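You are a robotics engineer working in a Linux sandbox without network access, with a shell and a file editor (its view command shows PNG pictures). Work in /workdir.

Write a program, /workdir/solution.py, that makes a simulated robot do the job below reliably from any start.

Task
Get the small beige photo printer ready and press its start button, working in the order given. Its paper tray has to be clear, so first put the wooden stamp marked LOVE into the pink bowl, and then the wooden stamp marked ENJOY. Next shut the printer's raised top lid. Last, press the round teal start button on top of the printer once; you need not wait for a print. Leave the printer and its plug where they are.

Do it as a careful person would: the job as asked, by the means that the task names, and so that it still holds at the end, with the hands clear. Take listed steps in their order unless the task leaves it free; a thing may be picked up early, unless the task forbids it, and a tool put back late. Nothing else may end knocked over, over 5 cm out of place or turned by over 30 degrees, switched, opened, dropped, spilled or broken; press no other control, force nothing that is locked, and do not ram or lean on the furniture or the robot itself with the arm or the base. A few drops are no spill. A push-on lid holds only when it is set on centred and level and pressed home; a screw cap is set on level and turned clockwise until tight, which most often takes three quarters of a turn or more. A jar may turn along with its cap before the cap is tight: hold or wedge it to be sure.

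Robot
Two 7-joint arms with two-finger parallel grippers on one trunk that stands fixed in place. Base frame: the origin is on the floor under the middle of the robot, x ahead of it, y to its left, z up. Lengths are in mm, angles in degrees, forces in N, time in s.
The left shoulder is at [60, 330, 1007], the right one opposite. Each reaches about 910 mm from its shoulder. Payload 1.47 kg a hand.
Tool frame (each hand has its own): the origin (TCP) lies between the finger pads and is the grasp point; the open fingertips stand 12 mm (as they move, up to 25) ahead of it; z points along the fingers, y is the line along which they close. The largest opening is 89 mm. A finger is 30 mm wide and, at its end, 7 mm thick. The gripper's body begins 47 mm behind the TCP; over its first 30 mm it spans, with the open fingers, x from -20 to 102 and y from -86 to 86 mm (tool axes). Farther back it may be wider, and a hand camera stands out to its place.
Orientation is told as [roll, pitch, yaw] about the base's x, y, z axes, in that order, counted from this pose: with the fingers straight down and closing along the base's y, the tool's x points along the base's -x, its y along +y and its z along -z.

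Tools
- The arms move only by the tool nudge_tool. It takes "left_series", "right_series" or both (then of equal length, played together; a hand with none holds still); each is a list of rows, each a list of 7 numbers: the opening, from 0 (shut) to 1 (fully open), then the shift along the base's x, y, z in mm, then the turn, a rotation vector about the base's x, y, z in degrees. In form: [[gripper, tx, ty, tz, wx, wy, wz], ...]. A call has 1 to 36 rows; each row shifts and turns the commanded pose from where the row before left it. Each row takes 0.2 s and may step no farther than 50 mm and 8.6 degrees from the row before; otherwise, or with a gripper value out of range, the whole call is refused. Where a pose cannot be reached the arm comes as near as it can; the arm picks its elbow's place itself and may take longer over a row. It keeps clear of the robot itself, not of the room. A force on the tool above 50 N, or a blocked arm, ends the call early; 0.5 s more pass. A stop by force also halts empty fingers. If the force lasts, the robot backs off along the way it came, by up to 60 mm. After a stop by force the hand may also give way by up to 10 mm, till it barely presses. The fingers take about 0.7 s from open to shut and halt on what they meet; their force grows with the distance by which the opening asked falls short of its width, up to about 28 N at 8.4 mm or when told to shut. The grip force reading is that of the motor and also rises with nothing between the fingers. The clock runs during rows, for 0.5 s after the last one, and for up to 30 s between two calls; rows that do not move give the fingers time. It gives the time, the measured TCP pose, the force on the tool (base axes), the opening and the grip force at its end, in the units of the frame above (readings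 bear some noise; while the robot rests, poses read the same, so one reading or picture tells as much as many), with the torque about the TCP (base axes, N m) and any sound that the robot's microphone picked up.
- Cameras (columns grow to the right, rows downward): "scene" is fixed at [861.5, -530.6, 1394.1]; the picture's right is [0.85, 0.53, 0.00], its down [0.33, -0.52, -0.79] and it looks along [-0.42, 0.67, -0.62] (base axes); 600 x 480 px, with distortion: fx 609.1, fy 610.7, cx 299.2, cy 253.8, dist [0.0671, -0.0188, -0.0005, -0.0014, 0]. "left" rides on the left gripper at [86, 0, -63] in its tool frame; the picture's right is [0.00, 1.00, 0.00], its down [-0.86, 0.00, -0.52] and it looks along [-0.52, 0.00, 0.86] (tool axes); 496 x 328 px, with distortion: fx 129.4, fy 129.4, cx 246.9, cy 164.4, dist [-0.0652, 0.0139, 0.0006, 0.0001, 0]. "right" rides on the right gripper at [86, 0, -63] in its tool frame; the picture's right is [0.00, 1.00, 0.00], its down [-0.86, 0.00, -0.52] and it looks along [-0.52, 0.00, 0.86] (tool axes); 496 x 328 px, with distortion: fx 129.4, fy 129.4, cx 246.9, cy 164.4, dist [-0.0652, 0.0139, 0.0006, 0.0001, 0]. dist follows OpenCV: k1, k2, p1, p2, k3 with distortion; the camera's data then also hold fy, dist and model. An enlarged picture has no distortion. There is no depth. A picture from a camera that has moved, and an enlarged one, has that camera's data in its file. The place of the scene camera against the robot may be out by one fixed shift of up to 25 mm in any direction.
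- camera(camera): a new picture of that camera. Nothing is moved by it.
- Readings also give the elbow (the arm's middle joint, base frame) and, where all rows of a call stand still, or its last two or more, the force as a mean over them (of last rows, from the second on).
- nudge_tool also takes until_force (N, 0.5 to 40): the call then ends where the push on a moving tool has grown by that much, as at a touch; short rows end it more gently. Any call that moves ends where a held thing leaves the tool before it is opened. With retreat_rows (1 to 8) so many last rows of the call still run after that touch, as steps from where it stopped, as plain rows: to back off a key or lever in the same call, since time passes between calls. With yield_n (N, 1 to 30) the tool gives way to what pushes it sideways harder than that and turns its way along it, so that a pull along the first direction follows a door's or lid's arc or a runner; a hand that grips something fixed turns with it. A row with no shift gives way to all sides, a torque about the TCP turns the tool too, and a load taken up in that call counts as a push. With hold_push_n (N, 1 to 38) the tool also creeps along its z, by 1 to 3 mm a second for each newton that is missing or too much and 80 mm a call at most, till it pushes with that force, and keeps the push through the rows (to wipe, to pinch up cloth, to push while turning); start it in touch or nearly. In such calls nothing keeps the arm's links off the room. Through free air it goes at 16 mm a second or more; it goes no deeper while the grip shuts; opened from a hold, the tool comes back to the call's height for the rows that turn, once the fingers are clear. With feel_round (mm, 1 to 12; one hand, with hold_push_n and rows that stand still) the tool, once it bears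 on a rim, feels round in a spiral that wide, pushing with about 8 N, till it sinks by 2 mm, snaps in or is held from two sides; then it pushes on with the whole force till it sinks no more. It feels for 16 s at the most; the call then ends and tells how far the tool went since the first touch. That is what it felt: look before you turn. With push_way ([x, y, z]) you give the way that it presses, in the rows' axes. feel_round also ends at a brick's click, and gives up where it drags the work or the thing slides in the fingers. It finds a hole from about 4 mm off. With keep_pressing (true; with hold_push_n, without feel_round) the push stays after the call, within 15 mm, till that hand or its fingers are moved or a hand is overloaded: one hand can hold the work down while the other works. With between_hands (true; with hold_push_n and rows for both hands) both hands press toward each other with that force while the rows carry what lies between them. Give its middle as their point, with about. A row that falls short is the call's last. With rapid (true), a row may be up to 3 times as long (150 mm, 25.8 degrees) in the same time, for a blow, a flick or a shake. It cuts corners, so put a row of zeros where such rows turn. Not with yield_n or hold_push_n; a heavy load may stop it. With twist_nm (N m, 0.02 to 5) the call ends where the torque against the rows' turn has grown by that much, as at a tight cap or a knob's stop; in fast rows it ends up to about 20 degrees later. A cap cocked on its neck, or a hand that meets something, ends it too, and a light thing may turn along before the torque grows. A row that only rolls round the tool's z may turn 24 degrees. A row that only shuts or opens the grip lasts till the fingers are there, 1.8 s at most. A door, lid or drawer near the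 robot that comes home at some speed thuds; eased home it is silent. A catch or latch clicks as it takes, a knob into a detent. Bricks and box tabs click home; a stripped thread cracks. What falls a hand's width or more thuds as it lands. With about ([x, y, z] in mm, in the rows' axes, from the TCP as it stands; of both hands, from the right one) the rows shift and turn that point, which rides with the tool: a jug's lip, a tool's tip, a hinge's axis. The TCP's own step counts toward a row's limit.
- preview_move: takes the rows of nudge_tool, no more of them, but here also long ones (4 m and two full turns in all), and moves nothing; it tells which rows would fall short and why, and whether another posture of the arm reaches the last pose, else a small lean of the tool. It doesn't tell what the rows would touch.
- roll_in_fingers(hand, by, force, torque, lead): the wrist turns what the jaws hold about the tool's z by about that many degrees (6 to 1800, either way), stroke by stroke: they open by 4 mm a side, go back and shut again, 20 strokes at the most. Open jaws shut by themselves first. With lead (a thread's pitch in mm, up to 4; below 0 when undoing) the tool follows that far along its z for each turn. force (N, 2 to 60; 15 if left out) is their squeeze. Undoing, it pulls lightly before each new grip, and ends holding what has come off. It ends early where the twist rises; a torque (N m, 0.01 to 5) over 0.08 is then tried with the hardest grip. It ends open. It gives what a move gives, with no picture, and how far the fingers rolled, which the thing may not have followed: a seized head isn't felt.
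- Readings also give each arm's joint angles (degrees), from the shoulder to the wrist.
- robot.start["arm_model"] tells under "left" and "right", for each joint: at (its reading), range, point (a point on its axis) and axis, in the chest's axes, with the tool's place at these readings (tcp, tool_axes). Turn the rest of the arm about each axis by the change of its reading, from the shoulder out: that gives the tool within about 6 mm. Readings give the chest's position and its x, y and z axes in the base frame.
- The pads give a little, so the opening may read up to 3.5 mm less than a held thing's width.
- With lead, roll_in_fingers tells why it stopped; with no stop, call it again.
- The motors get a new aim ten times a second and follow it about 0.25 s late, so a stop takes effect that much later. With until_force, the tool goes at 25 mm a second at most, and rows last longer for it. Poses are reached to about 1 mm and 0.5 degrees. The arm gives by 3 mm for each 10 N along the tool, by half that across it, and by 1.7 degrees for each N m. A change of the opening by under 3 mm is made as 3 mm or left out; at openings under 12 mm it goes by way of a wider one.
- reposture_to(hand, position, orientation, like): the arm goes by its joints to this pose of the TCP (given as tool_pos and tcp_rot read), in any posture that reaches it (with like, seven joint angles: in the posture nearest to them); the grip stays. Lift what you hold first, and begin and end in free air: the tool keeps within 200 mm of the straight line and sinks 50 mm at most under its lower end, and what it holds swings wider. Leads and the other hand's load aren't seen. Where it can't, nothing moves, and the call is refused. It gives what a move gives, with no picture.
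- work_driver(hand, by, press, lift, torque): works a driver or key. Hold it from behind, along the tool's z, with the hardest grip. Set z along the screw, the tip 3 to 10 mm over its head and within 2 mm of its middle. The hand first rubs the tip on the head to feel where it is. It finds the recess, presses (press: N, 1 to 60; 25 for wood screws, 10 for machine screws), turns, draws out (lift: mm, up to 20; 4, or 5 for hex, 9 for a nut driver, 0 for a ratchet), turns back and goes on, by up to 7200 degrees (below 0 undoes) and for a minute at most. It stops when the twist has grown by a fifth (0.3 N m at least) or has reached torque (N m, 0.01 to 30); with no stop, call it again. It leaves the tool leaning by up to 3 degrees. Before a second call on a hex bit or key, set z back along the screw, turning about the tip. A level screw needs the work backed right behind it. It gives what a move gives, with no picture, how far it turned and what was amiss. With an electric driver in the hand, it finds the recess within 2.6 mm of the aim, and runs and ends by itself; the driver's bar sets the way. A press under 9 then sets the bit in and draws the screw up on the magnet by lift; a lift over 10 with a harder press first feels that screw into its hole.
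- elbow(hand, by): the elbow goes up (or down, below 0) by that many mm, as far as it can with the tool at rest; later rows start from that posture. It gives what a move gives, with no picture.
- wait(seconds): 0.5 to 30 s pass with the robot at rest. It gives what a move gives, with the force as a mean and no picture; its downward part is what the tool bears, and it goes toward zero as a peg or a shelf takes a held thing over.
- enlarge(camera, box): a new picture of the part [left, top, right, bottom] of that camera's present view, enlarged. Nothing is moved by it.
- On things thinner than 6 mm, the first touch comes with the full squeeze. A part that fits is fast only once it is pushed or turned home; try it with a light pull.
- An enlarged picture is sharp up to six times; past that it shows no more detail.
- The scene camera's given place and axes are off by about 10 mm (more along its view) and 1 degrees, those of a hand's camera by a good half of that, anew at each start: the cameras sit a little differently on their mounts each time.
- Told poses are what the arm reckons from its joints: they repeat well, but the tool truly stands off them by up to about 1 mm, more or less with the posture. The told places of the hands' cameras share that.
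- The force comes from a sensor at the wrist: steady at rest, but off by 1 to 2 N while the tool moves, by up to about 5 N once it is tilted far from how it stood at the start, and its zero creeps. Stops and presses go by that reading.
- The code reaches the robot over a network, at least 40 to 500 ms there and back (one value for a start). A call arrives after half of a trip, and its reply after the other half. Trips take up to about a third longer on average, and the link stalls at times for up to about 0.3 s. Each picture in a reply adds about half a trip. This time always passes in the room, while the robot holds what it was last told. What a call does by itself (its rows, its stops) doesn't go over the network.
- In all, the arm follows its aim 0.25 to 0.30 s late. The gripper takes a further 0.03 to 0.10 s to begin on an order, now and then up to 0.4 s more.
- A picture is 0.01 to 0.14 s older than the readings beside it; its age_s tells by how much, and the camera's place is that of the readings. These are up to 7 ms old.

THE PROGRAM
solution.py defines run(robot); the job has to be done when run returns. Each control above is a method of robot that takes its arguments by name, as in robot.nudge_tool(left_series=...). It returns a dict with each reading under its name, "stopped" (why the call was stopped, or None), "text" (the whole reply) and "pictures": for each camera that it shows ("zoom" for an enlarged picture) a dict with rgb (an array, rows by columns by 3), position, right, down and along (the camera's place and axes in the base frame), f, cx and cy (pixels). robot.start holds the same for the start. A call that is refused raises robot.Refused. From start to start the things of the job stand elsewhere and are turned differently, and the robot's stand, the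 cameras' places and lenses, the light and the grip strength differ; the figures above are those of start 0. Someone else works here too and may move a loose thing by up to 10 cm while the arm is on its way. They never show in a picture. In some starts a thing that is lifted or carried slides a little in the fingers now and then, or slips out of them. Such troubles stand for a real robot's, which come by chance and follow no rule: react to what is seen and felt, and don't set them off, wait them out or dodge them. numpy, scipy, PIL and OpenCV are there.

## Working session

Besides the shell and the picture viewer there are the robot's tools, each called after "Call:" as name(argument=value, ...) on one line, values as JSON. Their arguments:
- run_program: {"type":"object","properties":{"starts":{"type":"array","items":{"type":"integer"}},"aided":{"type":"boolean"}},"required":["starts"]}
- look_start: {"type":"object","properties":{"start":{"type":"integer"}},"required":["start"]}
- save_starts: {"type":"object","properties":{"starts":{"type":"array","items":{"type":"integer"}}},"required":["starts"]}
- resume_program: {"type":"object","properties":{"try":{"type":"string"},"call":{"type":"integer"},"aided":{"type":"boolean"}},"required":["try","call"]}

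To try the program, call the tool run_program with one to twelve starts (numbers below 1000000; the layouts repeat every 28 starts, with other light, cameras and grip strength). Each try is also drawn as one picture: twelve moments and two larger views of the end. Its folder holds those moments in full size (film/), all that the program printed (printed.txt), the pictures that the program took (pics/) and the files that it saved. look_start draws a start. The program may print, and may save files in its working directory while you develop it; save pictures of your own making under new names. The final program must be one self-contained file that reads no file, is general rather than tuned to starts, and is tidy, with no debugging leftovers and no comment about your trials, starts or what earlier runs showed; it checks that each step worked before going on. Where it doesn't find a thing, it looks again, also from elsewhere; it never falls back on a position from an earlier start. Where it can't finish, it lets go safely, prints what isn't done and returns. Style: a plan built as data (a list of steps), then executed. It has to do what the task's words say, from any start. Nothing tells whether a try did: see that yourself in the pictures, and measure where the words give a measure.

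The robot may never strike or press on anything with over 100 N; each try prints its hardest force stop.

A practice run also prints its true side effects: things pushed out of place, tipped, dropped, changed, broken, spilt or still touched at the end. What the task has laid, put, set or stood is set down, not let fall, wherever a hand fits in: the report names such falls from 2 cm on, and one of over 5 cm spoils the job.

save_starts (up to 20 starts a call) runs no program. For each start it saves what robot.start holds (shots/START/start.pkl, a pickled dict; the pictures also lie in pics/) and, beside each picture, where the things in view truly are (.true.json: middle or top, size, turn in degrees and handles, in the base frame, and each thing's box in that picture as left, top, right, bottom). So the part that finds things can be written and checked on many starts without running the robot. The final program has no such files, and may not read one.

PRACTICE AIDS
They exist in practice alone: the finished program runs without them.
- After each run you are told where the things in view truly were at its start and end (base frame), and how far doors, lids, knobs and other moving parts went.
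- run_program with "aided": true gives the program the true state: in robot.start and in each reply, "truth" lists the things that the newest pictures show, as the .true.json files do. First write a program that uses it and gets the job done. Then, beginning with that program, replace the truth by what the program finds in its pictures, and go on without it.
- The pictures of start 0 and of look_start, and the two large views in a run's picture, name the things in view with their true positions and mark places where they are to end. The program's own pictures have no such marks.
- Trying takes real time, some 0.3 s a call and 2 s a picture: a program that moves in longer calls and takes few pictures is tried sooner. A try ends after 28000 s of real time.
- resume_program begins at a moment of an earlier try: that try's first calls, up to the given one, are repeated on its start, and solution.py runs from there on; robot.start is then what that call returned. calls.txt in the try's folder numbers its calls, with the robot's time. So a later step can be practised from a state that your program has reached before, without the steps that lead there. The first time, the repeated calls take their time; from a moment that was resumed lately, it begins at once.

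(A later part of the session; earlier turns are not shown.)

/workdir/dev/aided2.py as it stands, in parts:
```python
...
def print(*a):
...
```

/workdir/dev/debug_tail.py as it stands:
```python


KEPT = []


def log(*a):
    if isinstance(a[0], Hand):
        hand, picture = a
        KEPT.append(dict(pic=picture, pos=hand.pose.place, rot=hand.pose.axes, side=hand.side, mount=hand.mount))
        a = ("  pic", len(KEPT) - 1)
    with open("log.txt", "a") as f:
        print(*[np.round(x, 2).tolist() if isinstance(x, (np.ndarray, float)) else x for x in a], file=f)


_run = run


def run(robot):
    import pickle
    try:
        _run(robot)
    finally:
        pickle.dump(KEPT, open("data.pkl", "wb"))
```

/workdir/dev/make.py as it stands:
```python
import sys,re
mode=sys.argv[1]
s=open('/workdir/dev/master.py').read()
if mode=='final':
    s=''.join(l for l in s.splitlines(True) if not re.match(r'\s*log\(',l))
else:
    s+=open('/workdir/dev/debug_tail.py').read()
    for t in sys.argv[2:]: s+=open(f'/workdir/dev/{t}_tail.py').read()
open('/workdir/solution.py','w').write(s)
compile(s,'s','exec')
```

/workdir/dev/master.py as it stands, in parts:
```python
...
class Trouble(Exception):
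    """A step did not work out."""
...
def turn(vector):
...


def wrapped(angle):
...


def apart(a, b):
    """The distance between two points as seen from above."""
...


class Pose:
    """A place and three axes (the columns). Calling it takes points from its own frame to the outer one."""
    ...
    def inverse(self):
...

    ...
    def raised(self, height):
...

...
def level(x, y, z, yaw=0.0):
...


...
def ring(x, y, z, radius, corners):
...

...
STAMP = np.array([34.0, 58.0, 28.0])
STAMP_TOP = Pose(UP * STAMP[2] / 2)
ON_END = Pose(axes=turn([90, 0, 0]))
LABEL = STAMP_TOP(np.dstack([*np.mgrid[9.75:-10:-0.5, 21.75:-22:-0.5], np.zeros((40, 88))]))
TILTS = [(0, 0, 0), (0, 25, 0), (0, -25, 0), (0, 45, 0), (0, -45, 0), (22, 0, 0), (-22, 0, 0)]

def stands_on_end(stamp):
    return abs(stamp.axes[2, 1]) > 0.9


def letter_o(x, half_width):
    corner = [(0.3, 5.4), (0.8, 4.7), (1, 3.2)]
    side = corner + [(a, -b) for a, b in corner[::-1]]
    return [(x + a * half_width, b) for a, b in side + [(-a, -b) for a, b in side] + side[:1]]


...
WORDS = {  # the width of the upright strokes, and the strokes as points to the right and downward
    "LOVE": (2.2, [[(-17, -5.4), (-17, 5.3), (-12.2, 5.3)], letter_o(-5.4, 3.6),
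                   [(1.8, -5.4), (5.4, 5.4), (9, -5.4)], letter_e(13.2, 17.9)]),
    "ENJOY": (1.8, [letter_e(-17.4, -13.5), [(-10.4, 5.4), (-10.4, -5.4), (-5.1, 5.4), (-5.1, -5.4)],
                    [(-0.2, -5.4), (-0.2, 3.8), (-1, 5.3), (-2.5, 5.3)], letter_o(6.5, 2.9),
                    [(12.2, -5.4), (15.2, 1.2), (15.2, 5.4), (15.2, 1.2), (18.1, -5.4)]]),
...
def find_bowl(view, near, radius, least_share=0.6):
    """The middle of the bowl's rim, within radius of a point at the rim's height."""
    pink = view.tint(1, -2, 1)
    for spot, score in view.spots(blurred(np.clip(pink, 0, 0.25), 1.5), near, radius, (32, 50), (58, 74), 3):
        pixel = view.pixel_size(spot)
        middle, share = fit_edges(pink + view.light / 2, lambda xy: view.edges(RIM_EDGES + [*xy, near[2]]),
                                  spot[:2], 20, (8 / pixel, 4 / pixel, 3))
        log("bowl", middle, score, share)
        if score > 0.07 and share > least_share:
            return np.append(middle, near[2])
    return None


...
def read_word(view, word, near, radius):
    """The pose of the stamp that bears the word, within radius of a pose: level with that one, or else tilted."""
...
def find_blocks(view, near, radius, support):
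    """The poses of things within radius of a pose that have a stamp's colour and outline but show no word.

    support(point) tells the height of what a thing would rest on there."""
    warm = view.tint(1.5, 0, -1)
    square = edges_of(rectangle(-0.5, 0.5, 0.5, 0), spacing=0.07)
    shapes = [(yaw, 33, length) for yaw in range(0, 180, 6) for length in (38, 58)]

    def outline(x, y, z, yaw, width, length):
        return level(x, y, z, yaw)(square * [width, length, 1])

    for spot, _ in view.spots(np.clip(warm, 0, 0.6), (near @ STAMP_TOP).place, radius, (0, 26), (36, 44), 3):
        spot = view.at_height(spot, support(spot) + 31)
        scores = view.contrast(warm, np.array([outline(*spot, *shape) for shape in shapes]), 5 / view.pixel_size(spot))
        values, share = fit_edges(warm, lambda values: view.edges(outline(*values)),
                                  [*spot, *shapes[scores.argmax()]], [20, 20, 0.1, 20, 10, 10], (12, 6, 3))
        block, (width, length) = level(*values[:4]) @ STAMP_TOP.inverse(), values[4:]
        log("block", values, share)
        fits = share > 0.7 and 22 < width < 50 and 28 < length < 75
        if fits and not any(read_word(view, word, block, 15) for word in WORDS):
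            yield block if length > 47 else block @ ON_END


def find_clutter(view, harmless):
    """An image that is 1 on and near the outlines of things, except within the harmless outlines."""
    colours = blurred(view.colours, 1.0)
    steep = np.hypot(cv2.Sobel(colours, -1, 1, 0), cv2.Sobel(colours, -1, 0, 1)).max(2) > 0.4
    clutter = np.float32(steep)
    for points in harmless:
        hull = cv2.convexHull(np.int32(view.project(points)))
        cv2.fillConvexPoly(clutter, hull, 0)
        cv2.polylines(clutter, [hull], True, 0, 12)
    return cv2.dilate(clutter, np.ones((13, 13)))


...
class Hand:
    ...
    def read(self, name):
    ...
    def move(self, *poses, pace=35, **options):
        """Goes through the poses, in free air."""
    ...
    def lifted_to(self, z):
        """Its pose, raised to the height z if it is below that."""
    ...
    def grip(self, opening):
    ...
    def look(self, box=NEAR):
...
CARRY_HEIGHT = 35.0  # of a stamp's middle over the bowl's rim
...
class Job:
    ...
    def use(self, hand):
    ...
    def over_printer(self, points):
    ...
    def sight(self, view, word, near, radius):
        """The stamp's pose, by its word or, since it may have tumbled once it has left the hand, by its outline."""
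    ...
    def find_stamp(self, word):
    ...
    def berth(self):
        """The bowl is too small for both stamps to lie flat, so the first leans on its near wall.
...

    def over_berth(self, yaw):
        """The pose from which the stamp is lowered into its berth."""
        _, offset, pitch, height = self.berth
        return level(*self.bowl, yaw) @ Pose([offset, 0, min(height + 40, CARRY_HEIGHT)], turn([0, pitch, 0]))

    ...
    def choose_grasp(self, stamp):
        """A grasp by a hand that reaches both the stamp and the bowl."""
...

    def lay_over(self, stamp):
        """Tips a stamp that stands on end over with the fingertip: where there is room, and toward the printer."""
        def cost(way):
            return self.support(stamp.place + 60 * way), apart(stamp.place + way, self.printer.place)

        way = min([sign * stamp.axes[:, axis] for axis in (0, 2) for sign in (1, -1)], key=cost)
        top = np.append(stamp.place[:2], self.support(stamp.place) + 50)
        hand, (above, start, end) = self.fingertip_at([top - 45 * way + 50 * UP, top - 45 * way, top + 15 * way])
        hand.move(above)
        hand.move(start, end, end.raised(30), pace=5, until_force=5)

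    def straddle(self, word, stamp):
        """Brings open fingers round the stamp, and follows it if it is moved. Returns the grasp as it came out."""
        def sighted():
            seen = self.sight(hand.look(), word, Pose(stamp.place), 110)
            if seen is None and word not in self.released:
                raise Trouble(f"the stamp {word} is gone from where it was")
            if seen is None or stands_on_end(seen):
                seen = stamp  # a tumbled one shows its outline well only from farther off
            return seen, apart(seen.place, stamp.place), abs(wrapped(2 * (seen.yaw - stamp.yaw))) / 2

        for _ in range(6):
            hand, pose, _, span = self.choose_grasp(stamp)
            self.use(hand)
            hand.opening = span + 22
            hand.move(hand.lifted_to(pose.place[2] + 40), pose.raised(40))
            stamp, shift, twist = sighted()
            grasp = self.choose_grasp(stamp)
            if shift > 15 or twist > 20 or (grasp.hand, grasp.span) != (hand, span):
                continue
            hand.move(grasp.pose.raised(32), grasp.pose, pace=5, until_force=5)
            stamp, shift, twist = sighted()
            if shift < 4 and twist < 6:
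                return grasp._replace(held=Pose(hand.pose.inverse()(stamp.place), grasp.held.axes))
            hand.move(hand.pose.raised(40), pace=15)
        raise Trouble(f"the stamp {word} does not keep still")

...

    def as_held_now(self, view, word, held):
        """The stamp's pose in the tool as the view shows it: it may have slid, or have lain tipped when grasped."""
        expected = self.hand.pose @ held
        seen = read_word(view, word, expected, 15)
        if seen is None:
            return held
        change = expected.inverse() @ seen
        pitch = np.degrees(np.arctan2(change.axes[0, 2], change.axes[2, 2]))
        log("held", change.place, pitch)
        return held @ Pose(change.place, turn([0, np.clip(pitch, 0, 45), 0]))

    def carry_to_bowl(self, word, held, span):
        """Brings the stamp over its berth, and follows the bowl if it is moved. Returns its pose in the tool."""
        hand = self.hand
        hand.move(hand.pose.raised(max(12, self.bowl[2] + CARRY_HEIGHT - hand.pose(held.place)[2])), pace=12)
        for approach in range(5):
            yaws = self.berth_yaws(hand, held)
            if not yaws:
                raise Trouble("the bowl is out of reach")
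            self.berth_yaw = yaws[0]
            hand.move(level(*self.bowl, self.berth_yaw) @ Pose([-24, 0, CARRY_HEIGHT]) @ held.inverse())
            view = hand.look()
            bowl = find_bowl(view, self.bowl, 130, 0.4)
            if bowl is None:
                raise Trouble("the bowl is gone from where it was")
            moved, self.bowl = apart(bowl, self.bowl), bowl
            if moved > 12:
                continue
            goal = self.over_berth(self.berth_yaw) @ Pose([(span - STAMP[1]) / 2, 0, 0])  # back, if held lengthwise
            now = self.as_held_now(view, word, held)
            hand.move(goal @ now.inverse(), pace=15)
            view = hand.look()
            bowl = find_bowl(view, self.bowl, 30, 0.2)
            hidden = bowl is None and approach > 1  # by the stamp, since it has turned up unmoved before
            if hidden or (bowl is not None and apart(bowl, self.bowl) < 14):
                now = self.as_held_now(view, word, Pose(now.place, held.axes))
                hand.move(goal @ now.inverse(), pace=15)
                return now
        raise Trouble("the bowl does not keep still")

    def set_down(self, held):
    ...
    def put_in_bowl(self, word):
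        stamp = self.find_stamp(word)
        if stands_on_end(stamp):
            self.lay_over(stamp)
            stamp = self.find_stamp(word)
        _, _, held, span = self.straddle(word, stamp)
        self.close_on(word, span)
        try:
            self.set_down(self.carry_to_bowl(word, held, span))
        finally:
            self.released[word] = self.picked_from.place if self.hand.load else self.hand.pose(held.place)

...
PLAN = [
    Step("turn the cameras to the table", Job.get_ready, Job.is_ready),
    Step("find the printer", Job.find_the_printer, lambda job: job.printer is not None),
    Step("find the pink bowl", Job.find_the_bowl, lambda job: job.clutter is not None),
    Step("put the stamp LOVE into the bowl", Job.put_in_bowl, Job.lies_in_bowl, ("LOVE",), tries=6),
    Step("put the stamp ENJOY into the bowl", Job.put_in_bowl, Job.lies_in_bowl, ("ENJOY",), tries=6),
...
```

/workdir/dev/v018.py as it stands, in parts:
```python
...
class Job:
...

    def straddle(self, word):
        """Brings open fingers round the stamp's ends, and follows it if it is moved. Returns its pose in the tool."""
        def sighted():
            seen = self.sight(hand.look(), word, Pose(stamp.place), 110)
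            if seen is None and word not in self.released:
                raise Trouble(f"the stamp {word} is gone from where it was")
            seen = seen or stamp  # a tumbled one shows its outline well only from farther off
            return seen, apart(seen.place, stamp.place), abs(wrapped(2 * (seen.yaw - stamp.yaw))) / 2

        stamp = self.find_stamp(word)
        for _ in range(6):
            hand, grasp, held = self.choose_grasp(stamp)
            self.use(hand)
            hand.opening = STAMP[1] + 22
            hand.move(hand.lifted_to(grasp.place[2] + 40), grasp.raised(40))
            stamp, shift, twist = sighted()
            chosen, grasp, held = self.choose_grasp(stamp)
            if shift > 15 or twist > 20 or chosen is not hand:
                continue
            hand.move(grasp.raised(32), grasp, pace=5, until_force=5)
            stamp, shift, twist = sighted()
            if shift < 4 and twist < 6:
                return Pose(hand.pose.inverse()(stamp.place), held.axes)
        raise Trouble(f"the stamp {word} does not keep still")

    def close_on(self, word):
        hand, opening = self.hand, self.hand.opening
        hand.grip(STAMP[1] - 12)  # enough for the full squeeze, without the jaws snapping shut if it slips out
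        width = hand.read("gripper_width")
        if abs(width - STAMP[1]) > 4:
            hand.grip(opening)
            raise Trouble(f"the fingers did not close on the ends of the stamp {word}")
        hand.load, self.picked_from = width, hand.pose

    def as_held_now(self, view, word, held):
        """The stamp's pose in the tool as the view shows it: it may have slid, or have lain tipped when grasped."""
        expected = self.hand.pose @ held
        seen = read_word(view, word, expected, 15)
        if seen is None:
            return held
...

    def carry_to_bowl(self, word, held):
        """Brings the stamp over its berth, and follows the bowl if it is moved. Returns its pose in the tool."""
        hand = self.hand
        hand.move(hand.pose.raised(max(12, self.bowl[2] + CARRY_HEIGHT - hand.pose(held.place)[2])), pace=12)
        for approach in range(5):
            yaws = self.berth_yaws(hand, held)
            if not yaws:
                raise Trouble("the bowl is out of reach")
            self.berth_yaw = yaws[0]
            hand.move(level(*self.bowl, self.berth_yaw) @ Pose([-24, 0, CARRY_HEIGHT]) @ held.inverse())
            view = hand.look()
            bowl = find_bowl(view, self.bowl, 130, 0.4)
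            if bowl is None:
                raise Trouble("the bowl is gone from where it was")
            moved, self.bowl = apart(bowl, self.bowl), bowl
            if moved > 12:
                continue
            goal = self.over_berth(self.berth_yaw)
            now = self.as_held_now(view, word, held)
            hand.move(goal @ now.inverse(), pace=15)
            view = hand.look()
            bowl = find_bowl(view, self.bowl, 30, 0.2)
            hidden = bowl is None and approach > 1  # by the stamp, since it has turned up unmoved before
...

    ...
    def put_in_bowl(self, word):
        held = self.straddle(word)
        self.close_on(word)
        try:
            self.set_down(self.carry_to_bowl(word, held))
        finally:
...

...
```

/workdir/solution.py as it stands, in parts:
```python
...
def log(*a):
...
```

View /tmp/m.png

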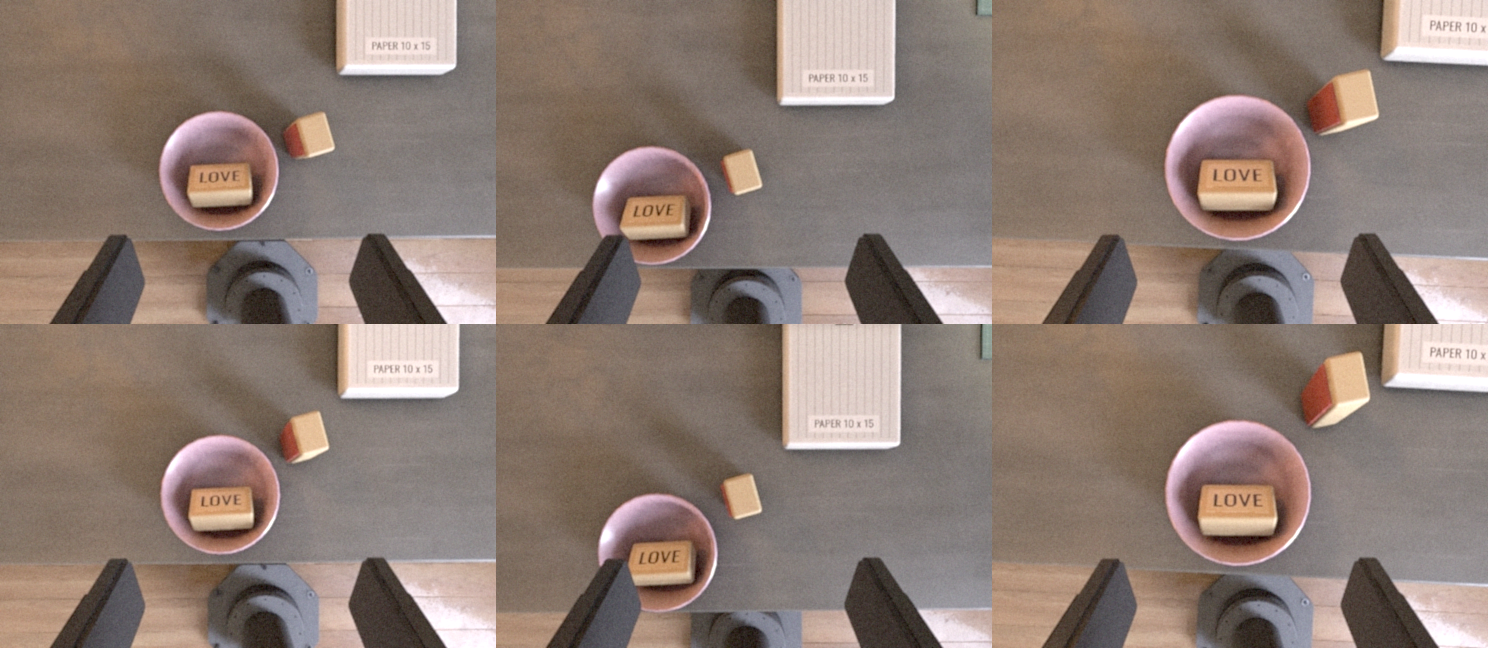

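```bash
cd /workdir && python3 - <<'E'
p='dev/master.py'
s=open(p).read()
def rep(a,b):
    global s
    assert s.count(a)==1,(a,s.count(a))
    s=s.replace(a,b)
def between(a,b,new):
    global s
    i=s.index(a); j=s.index(b,i)
    s=s[:i]+new+s[j:]
between('    def lay_over(','    def straddle(','')
between('def stands_on_end(','def letter_o(','')
rep('ON_END = Pose(axes=turn([90, 0, 0]))\n','')
rep('(0, 26), (36, 44), 3):','(0, 26), (36, 44), 5):')
between('        block, (width, length) =','def find_clutter(','''        block = level(*values[:3], values[3] + 90 * (values[4] > values[5])) @ STAMP_TOP.inverse()
        log("block", values, share)
        fits = share > 0.7 and 22 < min(values[4:]) < 50 and max(values[4:]) < 75
        if fits and not any(read_word(view, word, block, 15) for word in WORDS):
            yield block


''')
between('    def straddle(','    def as_held_now(','''    def straddle(self, word):
        """Brings open fingers round the stamp, and follows it if it is moved. Returns its pose in the tool."""
        def sighted():
            seen = self.sight(hand.look(), word, Pose(stamp.place), 110)
            if seen is None and word not in self.released:
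                raise Trouble(f"the stamp {word} is gone from where it was")
            seen = seen or stamp  # a tumbled one shows its outline well only from farther off
            return seen, apart(seen.place, stamp.place), abs(wrapped(2 * (seen.yaw - stamp.yaw))) / 2

        stamp = self.find_stamp(word)
        for _ in range(6):
            hand, pose, _, span = self.choose_grasp(stamp)
            self.use(hand)
            hand.opening = span + 22
            hand.move(hand.lifted_to(pose.place[2] + 40), pose.raised(40))
            stamp, shift, twist = sighted()
            grasp = self.choose_grasp(stamp)
            if shift > 15 or twist > 20 or (grasp.hand, grasp.span) != (hand, span):
                continue
            hand.move(grasp.pose.raised(32), grasp.pose, pace=5, until_force=5)
            stamp, shift, twist = sighted()
            if shift < 4 and twist < 6:
                return Pose(hand.pose.inverse()(stamp.place), grasp.held.axes)
            hand.move(hand.pose.raised(40), pace=15)
        raise Trouble(f"the stamp {word} does not keep still")

    def close_on(self, word):
        """Closes on the stamp's ends or, where those are not between the fingers, on its sides."""
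        hand, opening = self.hand, self.hand.opening
        for span in [size for size in (STAMP[1], STAMP[0]) if size < opening]:
            hand.grip(span - 14)  # enough for the full squeeze, without the jaws snapping shut if it slips out
            width = hand.read("gripper_width")
            if span - 8 < width < span + 4:
                hand.load, self.picked_from = width, hand.pose
                return
        hand.grip(opening)
        raise Trouble(f"the fingers did not close squarely on the stamp {word}")

''')
rep('def carry_to_bowl(self, word, held, span):','def carry_to_bowl(self, word, held):')
rep('''            goal = self.over_berth(self.berth_yaw) @ Pose([(span - STAMP[1]) / 2, 0, 0])  # back, if held lengthwise
''','''            overhang = (STAMP[1] - hand.load) / 2  # of a stamp that is held by its sides
            goal = self.over_berth(self.berth_yaw) @ Pose([-overhang, 0, 0])
''')
rep('self.set_down(self.carry_to_bowl(word, held, span))','self.set_down(self.carry_to_bowl(word, held))')
between('''        stamp = self.find_stamp(word)
        if stands_on_end''','        try:\n            self.set_down','''        held = self.straddle(word)
        self.close_on(word)
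''')
open(p,'w').write(s)
E
python3 dev/make.py debug res; echo 'STATE = dict(printer=(776, -80), bowl=(516, 95), yaw=3.0, released=(518, 72))' >> solution.py
```

```text
(no output)
```

Call:
resume_program(try="018_start308", call=40)

```text
start 308: the program ran to its end; ended at 121 s after 29 calls; force stops 0; side effects: none; picture: runs/021_start308/film.png
truly, at the start (base frame, mm): love stamp middle [640.0, -80.0, 799.0], turned -90.0 degrees; pink bead bowl middle [516.0, 95.0, 780.0], turned -46.0 degrees; enjoy stamp middle [695.0, -80.0, 799.0], turned -90.0 degrees; printer lid middle [839.0, -80.0, 859.0], turned to 44.7 degrees (shut 0.0, open 100.0); print key middle [776.0, -142.0, 831.0], slid to -0.0 (shut 0.0, open 3.0)
truly, at the end (base frame, mm): love stamp middle [503.0, 95.0, 784.0], turned -87.0 degrees; pink bead bowl middle [515.0, 96.0, 780.0], turned -46.0 degrees; enjoy stamp middle [544.0, 96.0, 803.0], turned -177.0 degrees; printer lid middle [839.0, -80.0, 859.0], turned to 44.6 degrees (shut 0.0, open 100.0); print key middle [776.0, -142.0, 831.0], slid to -0.0 (shut 0.0, open 3.0)
truly, parts that move: printer lid turns from 0 (shut) to 100 (open) degrees: 44.7 at the start, 44.6 to 44.7 on the way, 44.6 at the end; print key slides from 0 (shut) to 3 (open) mm: -0 at the start, -0 to -0 on the way, -0 at the end; album cover turns from 0 (shut) to 194 (open) degrees: 139.3 at the start, 139.3 to 139.3 on the way, 139.3 at the end; pink page turns from 0 (shut) to 186 (open) degrees: 10.6 at the start, 10.6 to 10.6 on the way, 10.6 at the end; teal page turns from 0 (shut) to 182 (open) degrees: 6.8 at the start, 6.8 to 6.8 on the way, 6.8 at the end; gold dotted page turns from 0 (shut) to 178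 (open) degrees: 3.2 at the start, 3.2 to 3.2 on the way, 3.2 at the end
True
```

```bash
cd /workdir && python3 dev/make.py debug res; echo 'STATE = dict(printer=(776, -80), bowl=(537, 127), yaw=21.0, released=(540, 88))' >> solution.py
```

```text
(no output)
```

Call:
resume_program(try="018_start318", call=47)

```text
start 318: the program ran to its end; ended at 137 s after 27 calls; force stops 0; side effects: none; picture: runs/022_start318/film.png
truly, at the start (base frame, mm): love stamp middle [640.0, -80.0, 799.0], turned -90.0 degrees; pink bead bowl middle [538.0, 126.0, 780.0], turned 27.0 degrees; enjoy stamp middle [695.0, -80.0, 799.0], turned -90.0 degrees; printer lid middle [839.0, -80.0, 859.0], turned to 44.7 degrees (shut 0.0, open 100.0); print key middle [776.0, -142.0, 831.0], slid to -0.0 (shut 0.0, open 3.0)
truly, at the end (base frame, mm): love stamp middle [526.0, 124.0, 784.0], turned -64.0 degrees; pink bead bowl middle [538.0, 129.0, 780.0], turned 30.0 degrees; enjoy stamp middle [549.0, 134.0, 798.0], turned 24.0 degrees; printer lid middle [839.0, -80.0, 859.0], turned to 44.5 degrees (shut 0.0, open 100.0); print key middle [776.0, -142.0, 831.0], slid to -0.0 (shut 0.0, open 3.0)
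truly, parts that move: printer lid turns from 0 (shut) to 100 (open) degrees: 44.7 at the start, 44.5 to 44.7 on the way, 44.5 at the end; print key slides from 0 (shut) to 3 (open) mm: -0 at the start, -0 to -0 on the way, -0 at the end; pink page turns from 0 (shut) to 186 (open) degrees: 10.6 at the start, 10.6 to 10.6 on the way, 10.6 at the end; teal page turns from 0 (shut) to 182 (open) degrees: 6.8 at the start, 6.8 to 6.8 on the way, 6.8 at the end; gold dotted page turns from 0 (shut) to 178 (open) degrees: 3.2 at the start, 3.2 to 3.2 on the way, 3.2 at the end; album cover turns from 0 (shut) to 194 (open) degrees: 139.3 at the start, 139.3 to 139.3 on the way, 139.3 at the end
True
```

```bash
cd /workdir && python3 dev/make.py debug res; echo 'STATE = dict(printer=(776, -80), bowl=(664, 90), yaw=10.0, released=(625, 74))' >> solution.py
```

```text
(no output)
```

Call:
resume_program(try="017_start292", call=35)

```text
start 292: the program ran to its end; ended at 112 s after 27 calls; force stops 0; side effects: love stamp was let fall 3 cm into its place; picture: runs/023_start292/film.png
truly, at the start (base frame, mm): love stamp middle [640.0, -80.0, 799.0], turned -90.0 degrees; pink bead bowl middle [664.0, 90.0, 780.0], turned -4.0 degrees; enjoy stamp middle [695.0, -80.0, 799.0], turned -90.0 degrees; printer lid middle [839.0, -80.0, 859.0], turned to 44.7 degrees (shut 0.0, open 100.0); print key middle [776.0, -142.0, 831.0], slid to -0.0 (shut 0.0, open 3.0)
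truly, at the end (base frame, mm): love stamp middle [673.0, 97.0, 785.0], turned -53.0 degrees; pink bead bowl middle [664.0, 90.0, 780.0], turned -5.0 degrees; enjoy stamp middle [633.0, 85.0, 814.0], turned -170.0 degrees; printer lid middle [839.0, -80.0, 859.0], turned to 44.5 degrees (shut 0.0, open 100.0); print key middle [776.0, -142.0, 831.0], slid to -0.0 (shut 0.0, open 3.0)
truly, parts that move: printer lid turns from 0 (shut) to 100 (open) degrees: 44.7 at the start, 44.5 to 44.7 on the way, 44.5 at the end; print key slides from 0 (shut) to 3 (open) mm: -0 at the start, -0 to -0 on the way, -0 at the end; pink page turns from 0 (shut) to 186 (open) degrees: 10.6 at the start, 10.6 to 10.6 on the way, 10.6 at the end; teal page turns from 0 (shut) to 182 (open) degrees: 6.8 at the start, 6.8 to 6.8 on the way, 6.8 at the end; gold dotted page turns from 0 (shut) to 178 (open) degrees: 3.2 at the start, 3.2 to 3.2 on the way, 3.2 at the end; album cover turns from 0 (shut) to 194 (open) degrees: 139.3 at the start, 139.3 to 139.3 on the way, 139.3 at the end
True
```

```bash
cd /workdir && python3 - <<'E'
p='dev/master.py'
s=open(p).read()
def rep(a,b):
    global s
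    assert s.count(a)==1,(a,s.count(a))
    s=s.replace(a,b)
rep('''    def over_berth(self, yaw):
        """The pose from which the stamp is lowered into its berth."""
        _, offset, pitch, height = self.berth
''','''    def over_berth(self, yaw, span=STAMP[1]):
        """The pose from which the stamp is lowered into its berth: nearer the middle if it is held by its sides."""
        _, offset, pitch, height = self.berth
        offset *= span / STAMP[1]
''')
rep('''            overhang = (STAMP[1] - hand.load) / 2  # of a stamp that is held by its sides
            goal = self.over_berth(self.berth_yaw) @ Pose([-overhang, 0, 0])
''','''            goal = self.over_berth(self.berth_yaw, hand.load)
''')
rep('''            hand.move(level(*self.bowl, self.berth_yaw) @ Pose([-24, 0, CARRY_HEIGHT]) @ held.inverse())
''','''            short = level(*self.bowl, self.berth_yaw) @ Pose([self.berth.offset - 12, 0, CARRY_HEIGHT])
            hand.move(short @ held.inverse())
''')
rep('find_bowl(view, self.bowl, 130, 0.4)','find_bowl(view, self.bowl, 130, 0.3)')
open(p,'w').write(s)
E
python3 dev/make.py debug
```

```text
(no output)
```

Call:
run_program(starts=[85,86,87,88,89,90,91,92])

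```text
start 85: the program ran to its end; ended at 144 s after 72 calls; force stops 0; side effects: none; picture: runs/024_start85/film.png
truly, at the start (base frame, mm): love stamp middle [640.0, -130.0, 799.0], turned -90.0 degrees; pink bead bowl middle [681.0, 249.0, 780.0], turned 89.0 degrees; enjoy stamp middle [695.0, -130.0, 799.0], turned -90.0 degrees; printer lid middle [839.0, -130.0, 859.0], turned to 44.7 degrees (shut 0.0, open 100.0); print key middle [776.0, -192.0, 831.0], slid to -0.0 (shut 0.0, open 3.0)
truly, at the end (base frame, mm): love stamp middle [671.0, 251.0, 784.0], turned -116.0 degrees; pink bead bowl middle [685.0, 244.0, 780.0], turned 90.0 degrees; enjoy stamp middle [700.0, 236.0, 794.0], turned -117.0 degrees; printer lid middle [827.0, -130.0, 832.0], turned to -0.0 degrees (shut 0.0, open 100.0); print key middle [776.0, -192.0, 831.0], slid to -0.0 (shut 0.0, open 3.0)
truly, parts that move: printer lid turns from 0 (shut) to 100 (open) degrees: 44.7 at the start, -0 to 44.7 on the way, -0 at the end; print key slides from 0 (shut) to 3 (open) mm: -0 at the start, -0 to 3 on the way, -0 at the end; pink page turns from 0 (shut) to 186 (open) degrees: 10.6 at the start, 10.6 to 10.6 on the way, 10.6 at the end; teal page turns from 0 (shut) to 182 (open) degrees: 6.8 at the start, 6.8 to 6.8 on the way, 6.8 at the end; gold dotted page turns from 0 (shut) to 178 (open) degrees: 3.2 at the start, 3.2 to 3.2 on the way, 3.2 at the end; album cover turns from 0 (shut) to 194 (open) degrees: 139.3 at the start, 139.3 to 139.3 on the way, 139.3 at the end; lamp button slides from 0 (shut) to 4 (open) mm: -0 at the start, -0 to -0 on the way, -0 at the end
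Done.

start 86: the program ran to its end; ended at 127 s after 74 calls; force stops 0; side effects: none; picture: runs/024_start86/film.png
truly, at the start (base frame, mm): love stamp middle [640.0, -80.0, 799.0], turned -90.0 degrees; pink bead bowl middle [653.0, 173.0, 780.0], turned 118.0 degrees; enjoy stamp middle [695.0, -80.0, 799.0], turned -90.0 degrees; printer lid middle [839.0, -80.0, 859.0], turned to 44.7 degrees (shut 0.0, open 100.0); print key middle [776.0, -142.0, 831.0], slid to -0.0 (shut 0.0, open 3.0)
truly, at the end (base frame, mm): love stamp middle [640.0, 178.0, 783.0], turned -115.0 degrees; pink bead bowl middle [653.0, 172.0, 780.0], turned 117.0 degrees; enjoy stamp middle [669.0, 164.0, 796.0], turned -115.0 degrees; printer lid middle [827.0, -80.0, 832.0], turned to -0.0 degrees (shut 0.0, open 100.0); print key middle [776.0, -142.0, 831.0], slid to -0.0 (shut 0.0, open 3.0)
truly, parts that move: printer lid turns from 0 (shut) to 100 (open) degrees: 44.7 at the start, -0 to 44.7 on the way, -0 at the end; print key slides from 0 (shut) to 3 (open) mm: -0 at the start, -0 to 3 on the way, -0 at the end; pink page turns from 0 (shut) to 186 (open) degrees: 10.6 at the start, 10.6 to 10.6 on the way, 10.6 at the end; teal page turns from 0 (shut) to 182 (open) degrees: 6.8 at the start, 6.8 to 6.8 on the way, 6.8 at the end; gold dotted page turns from 0 (shut) to 178 (open) degrees: 3.2 at the start, 3.2 to 3.2 on the way, 3.2 at the end; album cover turns from 0 (shut) to 194 (open) degrees: 139.3 at the start, 139.3 to 139.3 on the way, 139.3 at the end
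Done.

start 87: the program ran to its end; ended at 131 s after 73 calls; force stops 0; side effects: none; picture: runs/024_start87/film.png
truly, at the start (base frame, mm): love stamp middle [640.0, -30.0, 799.0], turned -90.0 degrees; pink bead bowl middle [588.0, 331.0, 780.0], turned 77.0 degrees; enjoy stamp middle [695.0, -30.0, 799.0], turned -90.0 degrees; printer lid middle [839.0, -30.0, 859.0], turned to 44.7 degrees (shut 0.0, open 100.0); print key middle [776.0, -92.0, 831.0], slid to -0.0 (shut 0.0, open 3.0); photo printer middle [749.0, -30.0, 794.0], turned -90.0 degrees; blank chipboard tag middle [788.0, -240.0, 764.0], turned -87.0 degrees
truly, at the end (base frame, mm): love stamp middle [574.0, 336.0, 784.0], turned -110.0 degrees; pink bead bowl middle [588.0, 331.0, 780.0], turned 76.0 degrees; enjoy stamp middle [604.0, 324.0, 795.0], turned -110.0 degrees; printer lid middle [827.0, -30.0, 832.0], turned to -0.0 degrees (shut 0.0, open 100.0); print key middle [776.0, -92.0, 831.0], slid to -0.0 (shut 0.0, open 3.0)
truly, parts that move: printer lid turns from 0 (shut) to 100 (open) degrees: 44.7 at the start, -0 to 44.7 on the way, -0 at the end; print key slides from 0 (shut) to 3 (open) mm: -0 at the start, -0 to 3 on the way, -0 at the end; pink page turns from 0 (shut) to 186 (open) degrees: 10.6 at the start, 10.6 to 10.6 on the way, 10.6 at the end; teal page turns from 0 (shut) to 182 (open) degrees: 6.8 at the start, 6.8 to 6.8 on the way, 6.8 at the end; gold dotted page turns from 0 (shut) to 178 (open) degrees: 3.2 at the start, 3.2 to 3.2 on the way, 3.2 at the end; album cover turns from 0 (shut) to 194 (open) degrees: 139.3 at the start, 139.3 to 139.3 on the way, 139.3 at the end; lamp button slides from 0 (shut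) to 4 (open) mm: -0 at the start, -0 to -0 on the way, -0 at the end
Done.

start 88: the program ran to its end; ended at 129 s after 75 calls; force stops 0; side effects: none; picture: runs/024_start88/film.png
truly, at the start (base frame, mm): love stamp middle [640.0, -130.0, 799.0], turned -90.0 degrees; pink bead bowl middle [679.0, 155.0, 780.0], turned 176.0 degrees; enjoy stamp middle [695.0, -130.0, 799.0], turned -90.0 degrees; printer lid middle [839.0, -130.0, 859.0], turned to 44.7 degrees (shut 0.0, open 100.0); print key middle [776.0, -192.0, 831.0], slid to -0.0 (shut 0.0, open 3.0)
truly, at the end (base frame, mm): love stamp middle [667.0, 160.0, 784.0], turned -115.0 degrees; pink bead bowl middle [680.0, 154.0, 780.0], turned 175.0 degrees; enjoy stamp middle [695.0, 147.0, 794.0], turned -115.0 degrees; printer lid middle [827.0, -130.0, 832.0], turned to -0.0 degrees (shut 0.0, open 100.0); print key middle [776.0, -192.0, 831.0], slid to -0.0 (shut 0.0, open 3.0)
truly, parts that move: printer lid turns from 0 (shut) to 100 (open) degrees: 44.7 at the start, -0 to 44.7 on the way, -0 at the end; print key slides from 0 (shut) to 3 (open) mm: -0 at the start, -0 to 3 on the way, -0 at the end; pink page turns from 0 (shut) to 186 (open) degrees: 10.6 at the start, 10.6 to 10.6 on the way, 10.6 at the end; teal page turns from 0 (shut) to 182 (open) degrees: 6.8 at the start, 6.8 to 6.8 on the way, 6.8 at the end; gold dotted page turns from 0 (shut) to 178 (open) degrees: 3.2 at the start, 3.2 to 3.2 on the way, 3.2 at the end; album cover turns from 0 (shut) to 194 (open) degrees: 139.3 at the start, 139.3 to 139.3 on the way, 139.3 at the end; lamp button slides from 0 (shut) to 4 (open) mm: -0 at the start, -0 to -0 on the way, -0 at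 the end
Done.

start 89: the program ran to its end; ended at 133 s after 74 calls; force stops 0; side effects: none; picture: runs/024_start89/film.png
truly, at the start (base frame, mm): love stamp middle [640.0, -130.0, 799.0], turned -90.0 degrees; pink bead bowl middle [505.0, -62.0, 780.0], turned 64.0 degrees; enjoy stamp middle [695.0, -130.0, 799.0], turned -90.0 degrees; printer lid middle [839.0, -130.0, 859.0], turned to 44.7 degrees (shut 0.0, open 100.0); print key middle [776.0, -192.0, 831.0], slid to -0.0 (shut 0.0, open 3.0)
truly, at the end (base frame, mm): love stamp middle [491.0, -61.0, 784.0], turned -92.0 degrees; pink bead bowl middle [506.0, -62.0, 780.0], turned 63.0 degrees; enjoy stamp middle [523.0, -62.0, 794.0], turned -92.0 degrees; printer lid middle [827.0, -130.0, 832.0], turned to -0.0 degrees (shut 0.0, open 100.0); print key middle [776.0, -192.0, 831.0], slid to -0.0 (shut 0.0, open 3.0)
truly, parts that move: printer lid turns from 0 (shut) to 100 (open) degrees: 44.7 at the start, -0 to 44.7 on the way, -0 at the end; print key slides from 0 (shut) to 3 (open) mm: -0 at the start, -0 to 3 on the way, -0 at the end; pink page turns from 0 (shut) to 186 (open) degrees: 10.6 at the start, 10.6 to 10.6 on the way, 10.6 at the end; teal page turns from 0 (shut) to 182 (open) degrees: 6.8 at the start, 6.8 to 6.8 on the way, 6.8 at the end; gold dotted page turns from 0 (shut) to 178 (open) degrees: 3.2 at the start, 3.2 to 3.2 on the way, 3.2 at the end; album cover turns from 0 (shut) to 194 (open) degrees: 139.3 at the start, 139.3 to 139.3 on the way, 139.3 at the end
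Done.

start 90: the program ran to its end; ended at 190 s after 104 calls; force stops 0; side effects: none; picture: runs/024_start90/film.png
truly, at the start (base frame, mm): love stamp middle [590.0, -80.0, 799.0], turned -90.0 degrees; pink bead bowl middle [573.0, 337.0, 780.0], turned 72.0 degrees; enjoy stamp middle [645.0, -80.0, 799.0], turned -90.0 degrees; printer lid middle [789.0, -80.0, 859.0], turned to 44.7 degrees (shut 0.0, open 100.0); print key middle [726.0, -142.0, 831.0], slid to -0.0 (shut 0.0, open 3.0); album cover middle [802.0, 298.0, 822.0], turned to 139.3 degrees (shut 0.0, open 194.0)
truly, at the end (base frame, mm): love stamp middle [562.0, 327.0, 784.0], turned -50.0 degrees; pink bead bowl middle [573.0, 337.0, 780.0], turned 71.0 degrees; enjoy stamp middle [588.0, 349.0, 796.0], turned -51.0 degrees; printer lid middle [777.0, -80.0, 832.0], turned to -0.0 degrees (shut 0.0, open 100.0); print key middle [726.0, -142.0, 831.0], slid to -0.0 (shut 0.0, open 3.0)
truly, parts that move: printer lid turns from 0 (shut) to 100 (open) degrees: 44.7 at the start, -0 to 44.7 on the way, -0 at the end; print key slides from 0 (shut) to 3 (open) mm: -0 at the start, -0 to 3 on the way, -0 at the end; album cover turns from 0 (shut) to 194 (open) degrees: 139.3 at the start, 139.3 to 139.3 on the way, 139.3 at the end; pink page turns from 0 (shut) to 186 (open) degrees: 10.6 at the start, 10.6 to 10.6 on the way, 10.6 at the end; teal page turns from 0 (shut) to 182 (open) degrees: 6.8 at the start, 6.8 to 6.8 on the way, 6.8 at the end; gold dotted page turns from 0 (shut) to 178 (open) degrees: 3.2 at the start, 3.2 to 3.2 on the way, 3.2 at the end; lamp button slides from 0 (shut) to 4 (open) mm: -0 at the start, -0 to -0 on the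 way, -0 at the end
Trying to put the stamp LOVE into the bowl: the stamp slipped out of the fingers.
Trying to put the stamp ENJOY into the bowl: the stamp slipped out of the fingers.
Done.

start 91: the program ran to its end; ended at 131 s after 73 calls; force stops 0; side effects: none; picture: runs/024_start91/film.png
truly, at the start (base frame, mm): love stamp middle [640.0, -30.0, 799.0], turned -90.0 degrees; pink bead bowl middle [550.0, 329.0, 780.0], turned 136.0 degrees; enjoy stamp middle [695.0, -30.0, 799.0], turned -90.0 degrees; printer lid middle [839.0, -30.0, 859.0], turned to 44.7 degrees (shut 0.0, open 100.0); print key middle [776.0, -92.0, 831.0], slid to -0.0 (shut 0.0, open 3.0)
truly, at the end (base frame, mm): love stamp middle [536.0, 331.0, 784.0], turned -101.0 degrees; pink bead bowl middle [551.0, 328.0, 780.0], turned 134.0 degrees; enjoy stamp middle [568.0, 324.0, 795.0], turned -101.0 degrees; printer lid middle [827.0, -30.0, 832.0], turned to -0.0 degrees (shut 0.0, open 100.0); print key middle [776.0, -92.0, 831.0], slid to -0.0 (shut 0.0, open 3.0)
truly, parts that move: printer lid turns from 0 (shut) to 100 (open) degrees: 44.7 at the start, -0 to 44.7 on the way, -0 at the end; print key slides from 0 (shut) to 3 (open) mm: -0 at the start, -0 to 3 on the way, -0 at the end; pink page turns from 0 (shut) to 186 (open) degrees: 10.6 at the start, 10.6 to 10.6 on the way, 10.6 at the end; teal page turns from 0 (shut) to 182 (open) degrees: 6.8 at the start, 6.8 to 6.8 on the way, 6.8 at the end; gold dotted page turns from 0 (shut) to 178 (open) degrees: 3.2 at the start, 3.2 to 3.2 on the way, 3.2 at the end; album cover turns from 0 (shut) to 194 (open) degrees: 139.3 at the start, 139.3 to 139.3 on the way, 139.3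 at the end
Done.

start 92: the program ran to its end; ended at 134 s after 72 calls; force stops 0; side effects: none; picture: runs/024_start92/film.png
truly, at the start (base frame, mm): love stamp middle [640.0, -80.0, 799.0], turned -90.0 degrees; pink bead bowl middle [596.0, 185.0, 780.0], turned 113.0 degrees; enjoy stamp middle [695.0, -80.0, 799.0], turned -90.0 degrees; printer lid middle [839.0, -80.0, 859.0], turned to 44.7 degrees (shut 0.0, open 100.0); print key middle [776.0, -142.0, 831.0], slid to -0.0 (shut 0.0, open 3.0); blank chipboard tag middle [788.0, -290.0, 764.0], turned -87.0 degrees; blank chipboard tag middle [792.0, -385.0, 764.0], turned -92.0 degrees; photo printer middle [748.0, -80.0, 794.0], turned -90.0 degrees; craft mat middle [830.0, -385.0, 761.0], turned -90.0 degrees; blank chipboard tag middle [796.0, -480.0, 764.0], turned -85.0 degrees
truly, at the end (base frame, mm): love stamp middle [586.0, 181.0, 784.0], turned -64.0 degrees; pink bead bowl middle [599.0, 187.0, 780.0], turned 114.0 degrees; enjoy stamp middle [615.0, 195.0, 795.0], turned -64.0 degrees; printer lid middle [827.0, -80.0, 832.0], turned to -0.0 degrees (shut 0.0, open 100.0); print key middle [776.0, -142.0, 831.0], slid to -0.0 (shut 0.0, open 3.0)
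truly, parts that move: printer lid turns from 0 (shut) to 100 (open) degrees: 44.7 at the start, -0 to 44.7 on the way, -0 at the end; print key slides from 0 (shut) to 3 (open) mm: -0 at the start, -0 to 3 on the way, -0 at the end; pink page turns from 0 (shut) to 186 (open) degrees: 10.6 at the start, 10.6 to 10.6 on the way, 10.6 at the end; teal page turns from 0 (shut) to 182 (open) degrees: 6.8 at the start, 6.8 to 6.8 on the way, 6.8 at the end; gold dotted page turns from 0 (shut) to 178 (open) degrees: 3.2 at the start, 3.2 to 3.2 on the way, 3.2 at the end; album cover turns from 0 (shut) to 194 (open) degrees: 139.3 at the start, 139.3 to 139.3 on the way, 139.3 at the end
Done.
```

```bash
cd /workdir; for r in runs/024_start*; do echo -n "${r:5}: "; grep "^bowl" $r/log.txt | tail -n +3 | awk '{print $(NF-1)"/"$NF}' | tr '\n' ' '; echo; done; grep -B3 "left the tool" runs/024_start90/log.txt | cut -c1-110; grep "^block\|^flat\|^held" runs/024_start90/log.txt | awk '/^held/ || $NF>0.8' | cut -c1-70
```

```text
024_start85: 0.16/0.68 0.15/0.74 0.21/1.0 0.13/0.81 0.12/0.68 0.17/1.0 
024_start86: 0.15/0.67 0.14/0.51 0.21/1.0 0.12/0.78 0.11/0.67 0.16/1.0 
024_start87: 0.15/0.71 0.14/0.54 0.21/1.0 0.1/0.74 0.1/0.64 0.16/1.0 
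024_start88: 0.16/0.71 0.14/0.76 0.21/1.0 0.12/0.76 0.11/0.62 0.17/1.0 
024_start89: 0.15/0.61 0.15/0.5 0.2/1.0 0.11/0.58 0.11/0.57 0.16/1.0 
024_start90: 0.23/1.0 0.15/0.67 0.15/0.62 0.19/1.0 0.19/1.0 0.14/0.82 0.12/0.6 0.14/1.0 
024_start91: 0.16/0.71 0.15/0.56 0.22/1.0 0.12/0.76 0.12/0.67 0.18/1.0 
024_start92: 0.16/0.67 0.15/0.56 0.21/1.0 0.12/0.74 0.1/0.62 0.16/1.0 
flat LOVE [590.05, -80.11, 798.49] -0.02 0.99
  at left 33.0 [585.0, -79.9, 821.3] [-0.2, -0.8, 1.0] 58.0  []
  at left 34.6 [585.5, -79.8, 858.1] [0.3, 0.1, 0.0] 58.0  []
  at left 37.0 [556.6, 235.0, 859.4] [-0.2, 0.4, 0.6] 44.0 stopped in row 10 (left hand): the held thing left 
--
flat ENJOY [645.21, -80.0, 798.57] 0.14 0.98
  at left 81.2 [632.4, -80.8, 820.2] [0.2, 0.3, 1.0] 58.0  []
  at left 82.8 [631.8, -80.1, 857.5] [-0.1, -0.2, 0.0] 58.0  []
  at left 85.0 [586.3, 221.2, 856.9] [-0.8, 0.4, 0.4] 44.0 stopped in row 9 (left hand): the held thing left t
flat LOVE [590.21, -80.26, 798.39] -0.31 0.98
flat LOVE [590.05, -80.1, 798.69] -0.01 0.99
flat LOVE [590.05, -80.11, 798.49] -0.02 0.99
flat LOVE [569.22, 164.21, 773.81] 25.34 0.99
flat LOVE [569.04, 164.25, 772.93] 25.41 0.99
flat LOVE [568.49, 164.68, 773.35] 25.37 0.99
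flat LOVE [568.63, 164.61, 773.25] 25.44 0.99
flat LOVE [553.06, 321.46, 837.05] 40.45 0.99
held [0.6, 0.46, -0.3] 0.02
flat LOVE [561.87, 326.5, 824.58] 40.98 0.98
held [-0.13, -0.27, 0.35] -0.01
flat LOVE [569.4, 333.35, 777.04] 40.43 0.87
flat ENJOY [645.45, -80.23, 798.76] 0.05 0.97
flat ENJOY [645.43, -80.06, 798.65] -0.1 0.98
flat ENJOY [645.21, -80.0, 798.57] 0.14 0.98
block [525.3, 113.69, 791.4, 21.98, 33.57, 60.26] 0.88
block [527.18, 115.31, 791.4, 21.99, 29.95, 58.94] 0.91
block [528.49, 116.26, 791.4, 22.15, 31.1, 58.0] 0.82
```

```bash
cd /workdir && python3 - <<'E'
import glob,numpy as np
full=[];false=[];part=[]
for r in sorted(glob.glob('runs/0[12]*_start*/log.txt')):
    b=[l.split() for l in open(r) if l.startswith('bowl')]
    if len(b)<2: continue
    try: v=np.array([[float(l[1].strip('[,')),float(l[2].strip('],')),float(l[-2]),float(l[-1])] for l in b])
    except Exception: continue
    good=v[v[:,3]>0.95]
    if not len(good): continue
    c=good[0,:2]; full.append(good[0,2])
    for x in v:
        d=np.hypot(*(x[:2]-c))
        if d>25: false.append((x[2],x[3],r[5:17],round(d)))
        else: part.append((x[2],x[3]))
print('full',np.percentile(full,[0,5,50,100]),len(full))
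p=np.array(part); print('part score',np.percentile(p[:,0],[0,1,5]),'share',np.percentile(p[:,1],[0,1,5]))
print(len(false),sorted(false,reverse=True)[:12])
E
```

```text
full [0.18 0.19 0.21 0.23] 97
part score [0.06 0.06 0.11] share [0.21   0.2538 0.528 ]
44 [(np.float64(0.04), np.float64(0.1), '020_start308', 135), (np.float64(0.04), np.float64(0.1), '020_start308', 72), (np.float64(0.04), np.float64(0.08), '020_start308', 134), (np.float64(0.03), np.float64(0.11), '020_start308', 88), (np.float64(0.03), np.float64(0.11), '020_start308', 73), (np.float64(0.03), np.float64(0.08), '020_start308', 134), (np.float64(0.03), np.float64(0.08), '020_start308', 90), (np.float64(0.03), np.float64(0.08), '020_start308', 79), (np.float64(0.03), np.float64(0.07), '020_start308', 79), (np.float64(0.03), np.float64(0.04), '020_start308', 75), (np.float64(0.03), np.float64(0.04), '020_start308', 72), (np.float64(0.03), np.float64(0.03), '020_start308', 73)]
```

```bash
cd /workdir && sed -i 's/if score > 0.07 and share > least_share/if score > 0.05 and share > least_share/' dev/master.py && cat > dev/moved_tail.py <<'E'


# practice harness: the bowl is believed to be elsewhere when each stamp is first carried
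_carry, _run2, MOVED = Job.carry_to_bowl, run, {}


def carry(self, word, held):
    if word not in MOVED:
        while True:
            a, r = MOVED["rng"].uniform(-np.pi, np.pi), MOVED["rng"].uniform(40, 100)
            shift = r * np.array([np.cos(a), np.sin(a), 0])
            if not self.over_printer(ring(*(self.bowl + shift), 70, 12)).any() and self.bowl[0] + shift[0] < 690:
                break
        MOVED[word] = shift
        self.bowl = self.bowl + shift
        log("MOVED", -shift)
    return _carry(self, word, held)


Job.carry_to_bowl = carry
del PLAN[5:7]


def run(robot):
    MOVED["rng"] = np.random.default_rng(int(robot.start["pictures"]["scene"]["rgb"].sum()))
    _run2(robot)
E
python3 dev/make.py debug moved
```

```text
(no output)
```

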